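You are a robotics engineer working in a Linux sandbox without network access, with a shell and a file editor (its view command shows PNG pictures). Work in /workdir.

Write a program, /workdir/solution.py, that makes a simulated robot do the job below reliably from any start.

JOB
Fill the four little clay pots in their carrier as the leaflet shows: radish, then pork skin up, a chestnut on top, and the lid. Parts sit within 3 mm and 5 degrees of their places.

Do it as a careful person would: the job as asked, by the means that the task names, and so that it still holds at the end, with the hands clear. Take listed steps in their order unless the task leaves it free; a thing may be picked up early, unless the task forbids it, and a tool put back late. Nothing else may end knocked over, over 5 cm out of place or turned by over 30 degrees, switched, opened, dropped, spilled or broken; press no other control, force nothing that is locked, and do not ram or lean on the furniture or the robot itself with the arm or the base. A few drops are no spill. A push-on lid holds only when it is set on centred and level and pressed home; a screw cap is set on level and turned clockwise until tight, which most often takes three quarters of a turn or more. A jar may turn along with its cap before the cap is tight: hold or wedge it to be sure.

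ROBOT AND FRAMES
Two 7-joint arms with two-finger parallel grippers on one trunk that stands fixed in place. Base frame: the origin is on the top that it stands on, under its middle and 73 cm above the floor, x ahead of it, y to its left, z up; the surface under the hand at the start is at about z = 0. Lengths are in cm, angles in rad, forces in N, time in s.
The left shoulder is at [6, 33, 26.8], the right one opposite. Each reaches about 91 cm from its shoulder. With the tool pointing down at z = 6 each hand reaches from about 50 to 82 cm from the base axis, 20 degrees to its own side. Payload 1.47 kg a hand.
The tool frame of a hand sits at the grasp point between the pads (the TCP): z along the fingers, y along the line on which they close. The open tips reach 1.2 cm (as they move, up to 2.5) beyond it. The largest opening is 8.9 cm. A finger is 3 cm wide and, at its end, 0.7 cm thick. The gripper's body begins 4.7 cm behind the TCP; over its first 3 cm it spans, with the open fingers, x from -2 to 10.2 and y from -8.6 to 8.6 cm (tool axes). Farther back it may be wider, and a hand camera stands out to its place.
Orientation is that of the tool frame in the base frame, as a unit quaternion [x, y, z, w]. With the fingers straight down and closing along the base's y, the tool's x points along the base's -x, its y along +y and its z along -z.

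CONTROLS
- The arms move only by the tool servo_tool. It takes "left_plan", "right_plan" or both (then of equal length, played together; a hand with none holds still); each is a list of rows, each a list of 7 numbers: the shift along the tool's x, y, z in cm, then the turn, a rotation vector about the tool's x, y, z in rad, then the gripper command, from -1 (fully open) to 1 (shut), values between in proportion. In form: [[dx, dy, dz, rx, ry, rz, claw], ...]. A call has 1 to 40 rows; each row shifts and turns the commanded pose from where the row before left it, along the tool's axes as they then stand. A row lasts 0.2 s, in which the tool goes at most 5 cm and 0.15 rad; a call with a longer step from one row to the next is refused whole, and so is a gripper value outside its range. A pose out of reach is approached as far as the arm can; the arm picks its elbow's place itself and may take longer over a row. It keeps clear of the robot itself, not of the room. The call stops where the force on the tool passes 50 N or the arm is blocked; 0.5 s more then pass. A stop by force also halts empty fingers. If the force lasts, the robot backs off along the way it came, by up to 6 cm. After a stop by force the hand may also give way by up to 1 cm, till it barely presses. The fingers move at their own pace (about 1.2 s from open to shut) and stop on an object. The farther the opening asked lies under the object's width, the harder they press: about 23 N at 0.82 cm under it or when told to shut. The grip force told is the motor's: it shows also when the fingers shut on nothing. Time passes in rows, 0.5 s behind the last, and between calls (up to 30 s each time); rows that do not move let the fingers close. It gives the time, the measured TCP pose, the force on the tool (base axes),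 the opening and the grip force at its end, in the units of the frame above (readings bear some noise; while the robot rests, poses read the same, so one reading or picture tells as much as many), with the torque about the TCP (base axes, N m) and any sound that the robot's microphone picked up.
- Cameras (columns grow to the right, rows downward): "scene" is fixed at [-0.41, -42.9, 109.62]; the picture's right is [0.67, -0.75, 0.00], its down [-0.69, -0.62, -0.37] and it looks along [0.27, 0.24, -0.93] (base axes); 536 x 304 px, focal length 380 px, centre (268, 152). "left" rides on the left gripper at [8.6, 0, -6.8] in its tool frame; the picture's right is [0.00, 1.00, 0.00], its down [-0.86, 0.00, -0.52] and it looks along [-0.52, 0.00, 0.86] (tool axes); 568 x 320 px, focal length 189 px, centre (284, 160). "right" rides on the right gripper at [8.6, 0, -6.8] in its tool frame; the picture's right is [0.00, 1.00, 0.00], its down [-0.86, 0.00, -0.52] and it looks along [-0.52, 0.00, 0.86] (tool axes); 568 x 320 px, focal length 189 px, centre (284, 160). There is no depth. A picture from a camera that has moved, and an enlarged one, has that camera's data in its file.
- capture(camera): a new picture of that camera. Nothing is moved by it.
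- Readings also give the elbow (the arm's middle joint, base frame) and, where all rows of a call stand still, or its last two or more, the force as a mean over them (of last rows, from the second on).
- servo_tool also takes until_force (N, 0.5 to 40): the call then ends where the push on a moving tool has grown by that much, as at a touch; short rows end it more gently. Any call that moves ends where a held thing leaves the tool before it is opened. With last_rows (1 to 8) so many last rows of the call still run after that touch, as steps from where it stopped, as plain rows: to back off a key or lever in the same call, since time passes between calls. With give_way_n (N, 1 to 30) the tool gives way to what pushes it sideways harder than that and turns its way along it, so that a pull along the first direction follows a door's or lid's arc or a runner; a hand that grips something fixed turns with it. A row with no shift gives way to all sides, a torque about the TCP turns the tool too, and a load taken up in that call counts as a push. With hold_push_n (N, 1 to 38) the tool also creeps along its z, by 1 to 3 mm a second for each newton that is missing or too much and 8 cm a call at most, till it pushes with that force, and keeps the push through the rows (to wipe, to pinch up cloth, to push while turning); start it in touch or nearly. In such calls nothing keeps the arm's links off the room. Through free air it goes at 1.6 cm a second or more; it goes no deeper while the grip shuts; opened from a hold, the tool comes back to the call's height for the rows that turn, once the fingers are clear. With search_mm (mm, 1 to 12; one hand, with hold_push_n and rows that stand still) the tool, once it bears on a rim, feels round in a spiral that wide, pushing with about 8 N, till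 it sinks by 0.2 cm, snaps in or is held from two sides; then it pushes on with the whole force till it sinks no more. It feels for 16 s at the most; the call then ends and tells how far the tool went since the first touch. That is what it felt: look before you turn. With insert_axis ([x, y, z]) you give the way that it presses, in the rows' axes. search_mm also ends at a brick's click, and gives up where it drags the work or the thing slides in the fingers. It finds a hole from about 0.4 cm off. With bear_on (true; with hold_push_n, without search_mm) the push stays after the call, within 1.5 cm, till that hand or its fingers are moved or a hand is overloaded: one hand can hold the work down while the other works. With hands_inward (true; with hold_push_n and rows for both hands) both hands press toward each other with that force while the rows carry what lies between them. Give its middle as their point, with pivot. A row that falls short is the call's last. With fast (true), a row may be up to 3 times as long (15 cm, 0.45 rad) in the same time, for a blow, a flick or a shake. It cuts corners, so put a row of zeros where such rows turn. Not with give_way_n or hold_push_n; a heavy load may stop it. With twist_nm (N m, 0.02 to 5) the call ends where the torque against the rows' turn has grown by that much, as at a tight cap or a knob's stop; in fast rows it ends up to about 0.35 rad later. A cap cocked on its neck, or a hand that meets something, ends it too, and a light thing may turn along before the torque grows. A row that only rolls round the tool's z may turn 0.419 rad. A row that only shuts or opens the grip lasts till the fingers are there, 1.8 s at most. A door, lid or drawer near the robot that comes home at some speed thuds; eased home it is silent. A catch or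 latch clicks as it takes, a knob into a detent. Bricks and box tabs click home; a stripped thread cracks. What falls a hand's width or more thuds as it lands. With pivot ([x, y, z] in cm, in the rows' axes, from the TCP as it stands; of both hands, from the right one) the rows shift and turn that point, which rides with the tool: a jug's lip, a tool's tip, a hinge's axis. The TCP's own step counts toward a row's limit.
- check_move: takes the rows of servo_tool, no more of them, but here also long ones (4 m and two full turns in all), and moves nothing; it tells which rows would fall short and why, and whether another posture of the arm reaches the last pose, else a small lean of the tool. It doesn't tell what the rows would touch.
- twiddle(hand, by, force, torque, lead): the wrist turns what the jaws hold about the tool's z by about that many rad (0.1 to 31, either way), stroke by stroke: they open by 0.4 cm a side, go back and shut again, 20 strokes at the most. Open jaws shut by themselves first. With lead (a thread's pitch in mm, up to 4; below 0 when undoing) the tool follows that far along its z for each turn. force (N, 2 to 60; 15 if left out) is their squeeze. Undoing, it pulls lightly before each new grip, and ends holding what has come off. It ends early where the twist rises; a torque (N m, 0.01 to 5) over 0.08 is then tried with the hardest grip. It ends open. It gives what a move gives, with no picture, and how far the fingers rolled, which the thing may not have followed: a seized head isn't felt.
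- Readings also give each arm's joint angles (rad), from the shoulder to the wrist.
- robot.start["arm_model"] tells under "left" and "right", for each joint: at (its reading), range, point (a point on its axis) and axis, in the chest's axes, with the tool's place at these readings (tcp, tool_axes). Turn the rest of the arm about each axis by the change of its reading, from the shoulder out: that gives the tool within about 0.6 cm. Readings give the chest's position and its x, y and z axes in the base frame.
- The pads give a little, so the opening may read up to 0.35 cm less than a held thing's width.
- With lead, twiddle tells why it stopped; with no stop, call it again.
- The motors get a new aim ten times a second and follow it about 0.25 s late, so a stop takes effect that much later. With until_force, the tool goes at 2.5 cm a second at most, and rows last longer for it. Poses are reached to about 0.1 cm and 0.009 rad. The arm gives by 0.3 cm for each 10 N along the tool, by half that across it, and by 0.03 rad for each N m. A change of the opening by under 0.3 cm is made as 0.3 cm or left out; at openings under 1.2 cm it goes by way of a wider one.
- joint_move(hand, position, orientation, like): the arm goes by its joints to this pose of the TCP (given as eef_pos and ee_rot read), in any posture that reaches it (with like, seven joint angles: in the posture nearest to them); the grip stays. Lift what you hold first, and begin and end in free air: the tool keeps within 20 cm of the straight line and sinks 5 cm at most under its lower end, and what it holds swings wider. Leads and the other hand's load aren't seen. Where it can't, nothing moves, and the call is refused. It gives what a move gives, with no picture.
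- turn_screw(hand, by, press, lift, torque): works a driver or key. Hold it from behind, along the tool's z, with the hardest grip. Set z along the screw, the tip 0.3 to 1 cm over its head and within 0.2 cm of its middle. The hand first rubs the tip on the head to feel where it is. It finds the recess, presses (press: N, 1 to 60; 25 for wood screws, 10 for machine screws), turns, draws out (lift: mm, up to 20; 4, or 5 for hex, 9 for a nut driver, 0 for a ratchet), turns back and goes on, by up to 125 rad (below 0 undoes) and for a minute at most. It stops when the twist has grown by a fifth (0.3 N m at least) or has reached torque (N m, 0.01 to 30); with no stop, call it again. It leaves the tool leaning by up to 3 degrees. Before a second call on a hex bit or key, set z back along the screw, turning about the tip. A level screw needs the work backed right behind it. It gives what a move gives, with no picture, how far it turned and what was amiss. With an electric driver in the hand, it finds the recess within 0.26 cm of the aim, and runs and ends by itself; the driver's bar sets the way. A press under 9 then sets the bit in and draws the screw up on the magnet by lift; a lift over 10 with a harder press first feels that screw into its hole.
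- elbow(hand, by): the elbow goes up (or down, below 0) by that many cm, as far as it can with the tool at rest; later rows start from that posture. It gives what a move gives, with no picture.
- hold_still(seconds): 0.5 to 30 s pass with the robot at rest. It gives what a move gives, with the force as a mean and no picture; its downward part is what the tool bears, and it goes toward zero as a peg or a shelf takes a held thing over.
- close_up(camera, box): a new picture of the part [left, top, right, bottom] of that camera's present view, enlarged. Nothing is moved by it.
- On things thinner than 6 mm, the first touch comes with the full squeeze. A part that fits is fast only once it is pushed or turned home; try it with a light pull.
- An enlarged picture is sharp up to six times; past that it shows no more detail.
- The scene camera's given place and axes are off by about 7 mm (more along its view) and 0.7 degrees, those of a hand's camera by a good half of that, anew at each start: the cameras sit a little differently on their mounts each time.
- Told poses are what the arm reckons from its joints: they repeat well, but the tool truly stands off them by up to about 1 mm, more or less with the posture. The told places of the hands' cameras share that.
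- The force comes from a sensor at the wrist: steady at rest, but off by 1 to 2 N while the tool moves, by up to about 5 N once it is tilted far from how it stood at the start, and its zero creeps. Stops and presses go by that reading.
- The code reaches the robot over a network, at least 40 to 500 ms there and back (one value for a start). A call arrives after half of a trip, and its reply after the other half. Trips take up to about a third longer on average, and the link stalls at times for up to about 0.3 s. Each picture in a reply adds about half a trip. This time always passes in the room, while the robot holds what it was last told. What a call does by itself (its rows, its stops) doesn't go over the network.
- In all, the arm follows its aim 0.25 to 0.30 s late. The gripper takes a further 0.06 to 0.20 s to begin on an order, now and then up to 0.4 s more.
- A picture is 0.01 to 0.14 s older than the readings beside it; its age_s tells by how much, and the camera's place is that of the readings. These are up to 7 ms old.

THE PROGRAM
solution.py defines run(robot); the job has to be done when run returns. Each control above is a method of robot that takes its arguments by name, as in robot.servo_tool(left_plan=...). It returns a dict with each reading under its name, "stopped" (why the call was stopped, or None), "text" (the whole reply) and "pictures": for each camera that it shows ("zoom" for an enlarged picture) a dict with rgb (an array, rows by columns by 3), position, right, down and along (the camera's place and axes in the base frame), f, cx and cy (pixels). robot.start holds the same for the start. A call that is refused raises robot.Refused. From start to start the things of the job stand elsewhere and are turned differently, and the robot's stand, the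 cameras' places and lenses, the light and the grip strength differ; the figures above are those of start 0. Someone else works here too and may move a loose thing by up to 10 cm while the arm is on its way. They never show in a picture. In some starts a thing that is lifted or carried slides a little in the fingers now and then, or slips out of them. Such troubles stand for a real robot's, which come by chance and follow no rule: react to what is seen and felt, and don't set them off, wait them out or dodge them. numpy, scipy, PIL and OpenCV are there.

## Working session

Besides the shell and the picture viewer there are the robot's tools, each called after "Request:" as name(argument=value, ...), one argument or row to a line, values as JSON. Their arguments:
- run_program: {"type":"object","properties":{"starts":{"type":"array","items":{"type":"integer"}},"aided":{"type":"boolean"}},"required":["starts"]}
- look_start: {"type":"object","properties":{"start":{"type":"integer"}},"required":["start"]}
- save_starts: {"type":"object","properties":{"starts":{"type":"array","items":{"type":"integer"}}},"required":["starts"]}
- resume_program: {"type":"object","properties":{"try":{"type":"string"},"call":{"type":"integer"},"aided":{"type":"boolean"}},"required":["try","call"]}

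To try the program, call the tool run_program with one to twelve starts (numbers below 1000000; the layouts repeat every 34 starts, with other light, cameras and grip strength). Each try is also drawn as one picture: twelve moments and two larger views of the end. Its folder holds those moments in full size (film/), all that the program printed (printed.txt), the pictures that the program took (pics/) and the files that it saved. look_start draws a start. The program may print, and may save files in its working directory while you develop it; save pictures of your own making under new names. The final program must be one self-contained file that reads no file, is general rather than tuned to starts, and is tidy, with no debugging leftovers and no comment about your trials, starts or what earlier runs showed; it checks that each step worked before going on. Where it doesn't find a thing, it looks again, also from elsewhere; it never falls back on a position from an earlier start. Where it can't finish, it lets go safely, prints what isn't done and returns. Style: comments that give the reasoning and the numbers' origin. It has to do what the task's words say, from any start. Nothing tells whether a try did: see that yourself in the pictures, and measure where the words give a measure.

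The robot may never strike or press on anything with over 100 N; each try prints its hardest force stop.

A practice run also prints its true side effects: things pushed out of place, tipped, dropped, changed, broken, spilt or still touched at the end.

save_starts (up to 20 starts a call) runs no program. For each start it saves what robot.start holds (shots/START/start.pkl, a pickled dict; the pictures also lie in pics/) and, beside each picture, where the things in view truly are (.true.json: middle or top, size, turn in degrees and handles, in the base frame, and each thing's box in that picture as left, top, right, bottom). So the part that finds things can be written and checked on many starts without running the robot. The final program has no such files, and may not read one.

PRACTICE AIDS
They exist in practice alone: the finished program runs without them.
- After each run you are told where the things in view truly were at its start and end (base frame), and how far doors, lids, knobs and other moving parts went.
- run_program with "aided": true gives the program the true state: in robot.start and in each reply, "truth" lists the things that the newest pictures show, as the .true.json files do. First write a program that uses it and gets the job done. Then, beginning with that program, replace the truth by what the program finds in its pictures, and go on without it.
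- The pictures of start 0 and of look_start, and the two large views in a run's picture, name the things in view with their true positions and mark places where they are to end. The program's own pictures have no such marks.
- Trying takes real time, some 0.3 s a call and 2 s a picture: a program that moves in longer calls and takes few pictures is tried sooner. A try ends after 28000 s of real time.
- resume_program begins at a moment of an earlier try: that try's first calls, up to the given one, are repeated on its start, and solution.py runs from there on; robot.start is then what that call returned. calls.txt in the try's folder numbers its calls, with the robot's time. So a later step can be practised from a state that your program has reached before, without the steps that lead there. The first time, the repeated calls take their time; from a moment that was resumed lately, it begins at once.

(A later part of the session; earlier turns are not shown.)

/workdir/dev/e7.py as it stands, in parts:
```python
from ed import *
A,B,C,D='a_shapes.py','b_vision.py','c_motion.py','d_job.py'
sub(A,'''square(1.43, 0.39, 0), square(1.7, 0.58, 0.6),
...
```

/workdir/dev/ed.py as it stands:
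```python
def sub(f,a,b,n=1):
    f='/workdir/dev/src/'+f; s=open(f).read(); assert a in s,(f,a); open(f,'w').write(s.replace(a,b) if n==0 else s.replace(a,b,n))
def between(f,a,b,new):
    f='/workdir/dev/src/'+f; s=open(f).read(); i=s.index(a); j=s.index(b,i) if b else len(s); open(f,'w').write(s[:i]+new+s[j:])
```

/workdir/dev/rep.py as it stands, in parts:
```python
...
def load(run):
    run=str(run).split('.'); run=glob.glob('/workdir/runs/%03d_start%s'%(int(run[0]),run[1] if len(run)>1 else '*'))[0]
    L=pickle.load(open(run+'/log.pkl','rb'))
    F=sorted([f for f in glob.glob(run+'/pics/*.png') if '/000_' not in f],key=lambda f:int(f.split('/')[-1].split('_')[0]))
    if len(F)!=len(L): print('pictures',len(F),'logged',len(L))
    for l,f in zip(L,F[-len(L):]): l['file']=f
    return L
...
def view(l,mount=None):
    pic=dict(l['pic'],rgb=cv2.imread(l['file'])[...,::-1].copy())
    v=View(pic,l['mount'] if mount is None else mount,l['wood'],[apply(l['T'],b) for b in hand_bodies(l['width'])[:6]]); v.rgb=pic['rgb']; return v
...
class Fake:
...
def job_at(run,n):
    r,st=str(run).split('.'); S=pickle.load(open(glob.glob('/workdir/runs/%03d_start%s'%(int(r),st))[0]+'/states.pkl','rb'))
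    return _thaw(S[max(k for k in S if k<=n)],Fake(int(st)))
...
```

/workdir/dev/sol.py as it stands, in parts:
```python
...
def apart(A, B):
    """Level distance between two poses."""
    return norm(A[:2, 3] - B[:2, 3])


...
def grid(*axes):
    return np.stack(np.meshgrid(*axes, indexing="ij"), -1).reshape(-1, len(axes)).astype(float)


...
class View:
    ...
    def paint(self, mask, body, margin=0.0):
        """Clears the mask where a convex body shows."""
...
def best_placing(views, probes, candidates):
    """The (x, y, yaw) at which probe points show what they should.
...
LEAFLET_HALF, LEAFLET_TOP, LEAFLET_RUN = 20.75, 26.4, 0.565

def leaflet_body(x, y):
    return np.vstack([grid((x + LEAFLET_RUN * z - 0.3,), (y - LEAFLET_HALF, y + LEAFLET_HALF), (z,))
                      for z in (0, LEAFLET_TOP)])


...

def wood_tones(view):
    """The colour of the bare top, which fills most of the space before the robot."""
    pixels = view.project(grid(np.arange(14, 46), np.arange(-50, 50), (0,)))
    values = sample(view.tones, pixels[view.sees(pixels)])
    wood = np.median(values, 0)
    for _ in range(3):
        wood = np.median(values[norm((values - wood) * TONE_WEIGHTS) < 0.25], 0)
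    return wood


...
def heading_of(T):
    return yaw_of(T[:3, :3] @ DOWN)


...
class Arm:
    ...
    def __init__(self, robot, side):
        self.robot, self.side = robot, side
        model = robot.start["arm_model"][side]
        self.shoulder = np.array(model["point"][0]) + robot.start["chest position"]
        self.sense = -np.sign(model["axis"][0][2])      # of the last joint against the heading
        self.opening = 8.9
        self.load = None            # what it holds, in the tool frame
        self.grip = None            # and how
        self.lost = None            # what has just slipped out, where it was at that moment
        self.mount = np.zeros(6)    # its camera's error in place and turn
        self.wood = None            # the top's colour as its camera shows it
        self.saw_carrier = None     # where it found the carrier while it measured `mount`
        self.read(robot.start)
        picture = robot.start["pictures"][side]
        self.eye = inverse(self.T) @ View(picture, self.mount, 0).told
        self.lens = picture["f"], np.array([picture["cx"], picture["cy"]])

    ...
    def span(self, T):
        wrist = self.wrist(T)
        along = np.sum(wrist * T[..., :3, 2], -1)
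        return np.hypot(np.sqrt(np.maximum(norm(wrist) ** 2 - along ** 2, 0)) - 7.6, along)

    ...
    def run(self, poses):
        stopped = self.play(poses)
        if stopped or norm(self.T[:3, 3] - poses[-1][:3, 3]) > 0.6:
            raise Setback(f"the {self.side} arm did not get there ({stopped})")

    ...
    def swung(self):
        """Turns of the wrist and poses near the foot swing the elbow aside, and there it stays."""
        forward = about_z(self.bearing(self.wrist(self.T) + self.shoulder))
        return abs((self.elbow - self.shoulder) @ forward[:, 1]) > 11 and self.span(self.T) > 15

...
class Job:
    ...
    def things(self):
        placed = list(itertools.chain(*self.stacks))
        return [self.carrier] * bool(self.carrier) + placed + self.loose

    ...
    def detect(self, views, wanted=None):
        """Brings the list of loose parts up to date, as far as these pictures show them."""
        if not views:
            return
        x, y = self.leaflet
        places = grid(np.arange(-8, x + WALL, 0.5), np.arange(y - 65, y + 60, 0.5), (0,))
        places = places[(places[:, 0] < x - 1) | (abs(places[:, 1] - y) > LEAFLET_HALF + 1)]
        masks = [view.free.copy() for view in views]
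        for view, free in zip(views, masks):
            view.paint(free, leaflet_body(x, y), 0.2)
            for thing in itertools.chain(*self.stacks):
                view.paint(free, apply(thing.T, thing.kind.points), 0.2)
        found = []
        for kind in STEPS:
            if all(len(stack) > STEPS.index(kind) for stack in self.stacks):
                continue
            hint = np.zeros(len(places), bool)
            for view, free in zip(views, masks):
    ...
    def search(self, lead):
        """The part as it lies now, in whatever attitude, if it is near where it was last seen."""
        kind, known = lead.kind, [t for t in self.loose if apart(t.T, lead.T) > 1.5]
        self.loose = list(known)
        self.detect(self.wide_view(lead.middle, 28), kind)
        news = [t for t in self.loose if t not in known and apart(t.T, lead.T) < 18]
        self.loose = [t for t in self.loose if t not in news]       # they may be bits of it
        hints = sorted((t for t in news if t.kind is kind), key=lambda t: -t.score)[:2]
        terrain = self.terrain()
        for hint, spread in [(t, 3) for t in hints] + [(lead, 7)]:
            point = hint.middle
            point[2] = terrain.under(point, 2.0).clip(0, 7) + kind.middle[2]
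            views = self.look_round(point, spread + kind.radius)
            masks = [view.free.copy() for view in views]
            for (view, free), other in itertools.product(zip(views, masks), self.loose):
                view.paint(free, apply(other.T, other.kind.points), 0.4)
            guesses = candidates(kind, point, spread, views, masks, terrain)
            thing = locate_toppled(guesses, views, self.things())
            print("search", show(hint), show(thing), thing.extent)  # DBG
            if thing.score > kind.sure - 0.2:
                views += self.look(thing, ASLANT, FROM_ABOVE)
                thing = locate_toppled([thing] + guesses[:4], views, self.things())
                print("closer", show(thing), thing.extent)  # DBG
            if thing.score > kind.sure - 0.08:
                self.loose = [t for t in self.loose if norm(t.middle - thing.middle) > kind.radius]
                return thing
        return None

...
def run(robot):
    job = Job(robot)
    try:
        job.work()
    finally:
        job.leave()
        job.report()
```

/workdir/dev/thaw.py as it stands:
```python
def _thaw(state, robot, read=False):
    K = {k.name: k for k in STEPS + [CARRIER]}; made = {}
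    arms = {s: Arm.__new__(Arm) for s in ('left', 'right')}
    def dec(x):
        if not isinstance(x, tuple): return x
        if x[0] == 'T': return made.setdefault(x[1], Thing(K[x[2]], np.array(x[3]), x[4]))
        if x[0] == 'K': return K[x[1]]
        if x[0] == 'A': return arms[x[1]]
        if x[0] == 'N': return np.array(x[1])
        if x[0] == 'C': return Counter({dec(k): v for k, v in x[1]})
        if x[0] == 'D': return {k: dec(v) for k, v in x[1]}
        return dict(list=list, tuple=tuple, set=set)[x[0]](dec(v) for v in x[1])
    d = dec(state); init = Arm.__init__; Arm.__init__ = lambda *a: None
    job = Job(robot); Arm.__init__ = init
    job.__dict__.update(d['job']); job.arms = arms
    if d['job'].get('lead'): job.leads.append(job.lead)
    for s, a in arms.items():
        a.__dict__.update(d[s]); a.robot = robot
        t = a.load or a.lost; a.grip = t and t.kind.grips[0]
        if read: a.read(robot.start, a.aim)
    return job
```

View /workdir/dev/img/t.png

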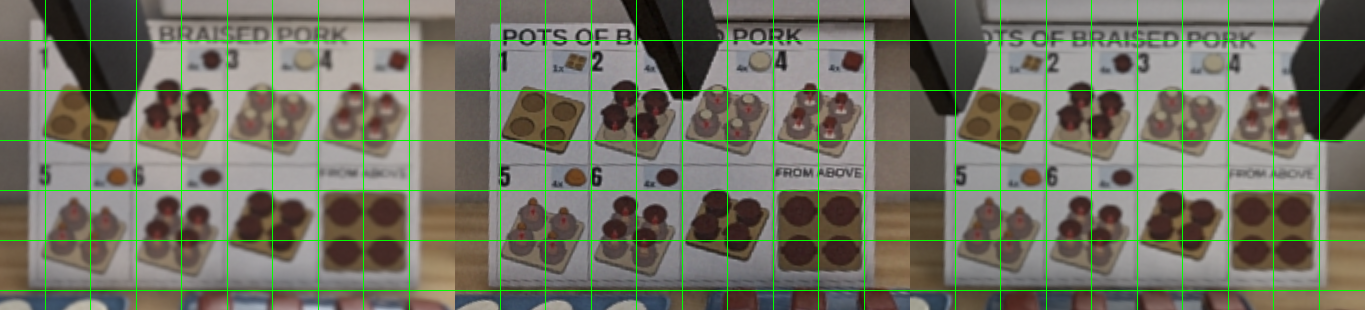

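```bash
cd /workdir/dev; cat > e8.py <<'E'
from ed import *
A,B,C,D='a_shapes.py','b_vision.py','c_motion.py','d_job.py'
between(B,'def leaflet_body','def wood_tones','''def on_leaflet(ys, zs):
    """Points of its face, from the middle of its foot."""
    points = grid((0,), ys, zs)
    points[:, 0] = LEAFLET_RUN * points[:, 2]
    return points


def leaflet_probes():
    """White paper along its foot, and none before it, beside it or in its three darkest drawings."""
    def paper(view):
        return view.colours["white"]

    across = np.linspace(-19, 19, 20)
    beside = [side * (LEAFLET_HALF + gap) for side in (1, -1) for gap in (1.5, 3, 4.5)]
    drawings = [on_leaflet((-17, -15, -13), (4, 6, 8)), on_leaflet((-6.5, -5, -3.5), (5.5, 7.5)),
                on_leaflet((13.5, 15, 16.5), (16, 18))]
    return [(on_leaflet(across, (0.6, 1.0)), paper, 1), (on_leaflet(across, range(2, 24, 3)), paper, 2),
            (grid((-0.9, -1.6), across, (0,)), paper, -1), (on_leaflet(beside, (1, 2.5)), paper, -1),
            (np.vstack(drawings), paper, -1)]


''')
sub(D,'view.paint(free, leaflet_body(x, y), 0.2)','view.paint(free, on_leaflet((-LEAFLET_HALF, LEAFLET_HALF), (0, LEAFLET_TOP)) + (x, y, 0), 0.8)')
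sub(D,'''        news = [t for t in self.loose if t not in known and apart(t.T, lead.T) < 18]
''','''        news = [t for t in self.loose if apart(t.T, lead.T) < 18
                and not any(old.kind is t.kind and apart(old.T, t.T) < 2 for old in known)]
''')
E
PYTHONPATH=. python3 e8.py && cat src/*.py > sol.py; cat > t10.py <<'E'
from rep import *
for f in sorted(glob.glob('/workdir/runs/03[016]_start*')):
    r=f.split('/')[-1]; run='%d.%s'%(int(r[:3]),r.split('start')[1]); L=load(run); vs=[view(l) for l in L[:3 if run[1]=='6' else 1]]
    c=things(L[5])[0].T[:2,3]; xs=np.arange(c[0]+8,c[0]+40,.4); ys=np.arange(c[1]-25,c[1]+25,.5)
    p,v=best_placing(vs,leaflet_probes(),grid(xs,ys,(0,))); q,w=best_placing(vs,leaflet_probes(),grid(xs,ys[abs(ys-p[1])>4],(0,)))
    print(run,np.round(L[5]['leaflet'],1),np.round(p[:2],1),'%.2f next %.2f'%(v,w))
E
python3 t10.py; grep -n "" ../runs/036_start31/log.txt | sed -n '20,27p;36,48p' | cut -c1-200
```

```text
30.15 [ 52.2 -20.1] [ 52.2 -20.6] 1.55 next 0.93
30.16 [ 53.7 -12.2] [ 53.7 -11.7] 1.38 next 0.86
30.17 [ 52.5 -20.5] [ 52.5 -20.5] 1.40 next 0.92
30.18 [ 52.9 -19.2] [ 52.9 -20.2] 1.36 next 0.94
30.19 [53.2 -9.6] [53.2 -9.1] 1.45 next 0.95
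30.20 [ 52.7 -20.2] [ 52.7 -20.2] 1.49 next 0.90
30.21 [53.6 -7.8] [53.2 -8.3] 1.31 next 1.00
30.22 [ 49.  -10.6] [48.2 -9.6] 1.54 next 0.99
30.23 [ 53.2 -10.1] [ 53.2 -10.1] 1.52 next 0.92
30.24 [54.  -9.5] [54. -9.] 1.49 next 0.92
31.24 [54.1 -9. ] [ 54.1 -10. ] 1.45 next 0.92
31.25 [53.4 -9.3] [ 53.8 -10.3] 1.52 next 0.91
31.26 [ 48.  -20.9] [ 48.  -20.9] 1.74 next 1.08
31.27 [48.7  5.4] [48.7  5.4] 1.65 next 1.46
31.28 [ 48.  -14.9] [ 47.6 -14.9] 1.68 next 1.19
31.29 [ 47.7 -20.4] [ 47.7 -20.9] 1.62 next 1.03
31.30 [54.5  3.4] [53.7  3.9] 0.90 next 0.82
31.31 [ 52.4 -31.5] [ 52.  -31.5] 1.79 next 0.98
31.32 [53.1 -9.9] [53.1 -9.9] 1.60 next 0.94
31.33 [ 53.1 -10.3] [53.5 -9.8] 1.29 next 1.01
36.16 [ 54.4 -12.2] [ 54.4 -11.7] 2.26 next 1.47
36.30 [54.1  3.4] [53.3 -6.6] 1.98 next 1.52
36.31 [ 52. -31.] [ 52.4 -31.5] 2.38 next 1.51
20:   match 0.90 floor 0.08
21:gripped pot 7.88 28.0 at [36.54 -0.96  5.62]
22:held pot [-0.07  0.03 -0.01] score 0.70
23:DROP pot 0 1.25 103 [26.  12.3  5.2]
24:slip at [26.  12.3  5.3] 8.88 0.1 None
25:SETBACK 104 the pot slipped out of the fingers
26:   CHECK 119 left hand would fall short: row 8, 9, 10 (row 8: the arm would meet the robot's body; short by 0.1 cm and 0.262 rad; another posture of the arm reaches the last pose)
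27:   CHECK 120 left hand would fall short: row 7, 8, 9, 10 (row 7: the arm would meet the robot's body; short by 0.1 cm and 0.279 rad; another posture of the arm reaches the last pose)
36:   CHECK 129 left hand would fall short: row 14, 15, 16, 17, 18, 19 (row 14: joint 6, 7 at its end (1 is at the shoulder); short by 3.2 cm and 0.035 rad; another posture of the arm reaches the last
37:   CHECK 130 left hand would fall short: row 12, 13, 14, 15, 16, 17, 18, 19 (row 12: joint 6, 7 at its end (1 is at the shoulder); short by 1.8 cm and 0.035 rad; another posture of the arm reaches 
38:   CHECK 131 left hand would fall short: row 17, 18, 19 (row 17: joint 6, 7 at its end (1 is at the shoulder); short by 3.2 cm and 0.052 rad; another posture of the arm reaches the last pose)
39:   CHECK 132 left hand would fall short: row 15, 16, 17, 18, 19 (row 15: joint 6, 7 at its end (1 is at the shoulder); short by 3.2 cm and 0.052 rad; another posture of the arm reaches the last pos
40:   CHECK 133 left hand would fall short: row 13, 14, 15, 16, 17, 18, 19 (row 13: joint 6, 7 at its end (1 is at the shoulder); short by 2.8 cm and 0.07 rad; another posture of the arm reaches the l
41:search pot(26.50,6.96,0.00|-89 t0 s0.82) pot(26.74,6.67,0.06|130 t0 s0.79) 551
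42:closer truth ([26.8, 6.7, 3.1], -50.0, 0) [26.7  6.7  3.2]
43:closer pot(26.74,6.65,0.06|130 t1 s0.79) 913
44:closer END 139 0
45:stays 0.87
46:   CHECK 155 left hand would fall short: row 5, 6, 7, 8, 9 (row 5: joint 6 at its end (1 is at the shoulder); short by 0.8 cm and 0.0 rad; another posture of the arm reaches the last pose)
47:   CHECK 156 left hand would fall short: row 6, 7, 8, 9 (row 6: joint 6 at its end (1 is at the shoulder); short by 2.1 cm and 0.035 rad; another posture of the arm reaches the last pose)
48:   CHECK 157 left hand would fall short: row 7, 8, 9 (row 7: joint 6 at its end (1 is at the shoulder); short by 3.2 cm and 0.087 rad; another posture of the arm reaches the last pose)
```

```bash
cd /workdir/dev; python3 - <<'E'
from rep import *
for n in (104,105,139,203):
    j=job_at('36.31',n); a=j.arm; print(n,np.round(a.T[:3,3],1),np.round(a.joints,2),a.elbow,a.swung(), np.round(a.span(a.T),1))
L=load('36.31')
for l in L:
    if 100<l['n']<205: print(l['n'],np.round(l['T'][:3,3],1),round(np.degrees(heading_of(l['T']))),np.round(l['T'][:3,2],2))
print(Fake(31).start['arm_model']['left']['range'])
E
grep -n "" ../runs/036_start31/log.txt | sed -n '49,86p' | cut -c1-120 | grep -v CHECK
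```

```text
104 [26.  14.7  6. ] [-0.86  0.94  0.31  2.67 -2.02 -0.8  -0.29] [24.71 52.09 39.99] True 16.7
105 [26.  14.7  6. ] [-0.86  0.94  0.31  2.67 -2.02 -0.8  -0.29] [24.71 52.09 39.99] True 16.7
139 [25.9 14.7 13. ] [-0.86  0.63  0.41  2.79 -2.02 -0.94 -0.11] [21.3  47.71 47.7 ] False 13.9
203 [25.9 14.7 13. ] [-0.86  0.63  0.41  2.79 -2.02 -0.94 -0.11] [21.3  47.71 47.7 ] False 13.9
101 [36.5 -1.   5.6] 146 [-0. -0. -1.]
109 [28.5 14.9 18.8] 45 [-0.21 -0.21 -0.95]
112 [30.6 11.2 11.5] 45 [-0.21 -0.21 -0.95]
115 [26.3  7.  11.4] 11 [-0.  0. -1.]
118 [26.5  6.7 11.3] 105 [-0. -0. -1.]
136 [26.7  6.8 10.9] 105 [-0. -0. -1.]
139 [25.1 12.3 11.1] 105 [ 0.07 -0.29 -0.96]
142 [ 30.4 -16.8  24.8] 90 [ 0.   -0.29 -0.96]
145 [38.8  3.2 20.8] 120 [ 0.15 -0.25 -0.96]
148 [25.8 12.7 20.8] 45 [-0.21 -0.21 -0.95]
151 [39.2 25.6 20.8] 75 [-0.08 -0.29 -0.95]
154 [21.8 -8.8 20.8] 15 [-0.29 -0.08 -0.95]
163 [ 42.8 -16.8  20.8] 120 [ 0.15 -0.26 -0.96]
200 [ 23.3 -32.5  21.1] 165 [-0. -0. -1.]
203 [ 38.5 -33.9  21.5] -90 [-0.   -0.3  -0.95]
[[-3.05433, 3.05433], [-2.02458, 2.05949], [-3.05433, 3.05433], [-0.05236, 3.15905], [-3.05433, 3.05433], [-1.65806, 3.10669], [-3.05433, 3.05433]]
52:   pic 163 elbow [23. 11. 36.]
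79:aside left 0.9 [-0.4  0.6 -0.9  1.1 -2.7 -1.7  2.7]
80:   now [-0.9 -0.1 -0.   1.8 -0.   1.4 -0.1]
86:   pic 200 elbow [ 6.  6. 40.]
```

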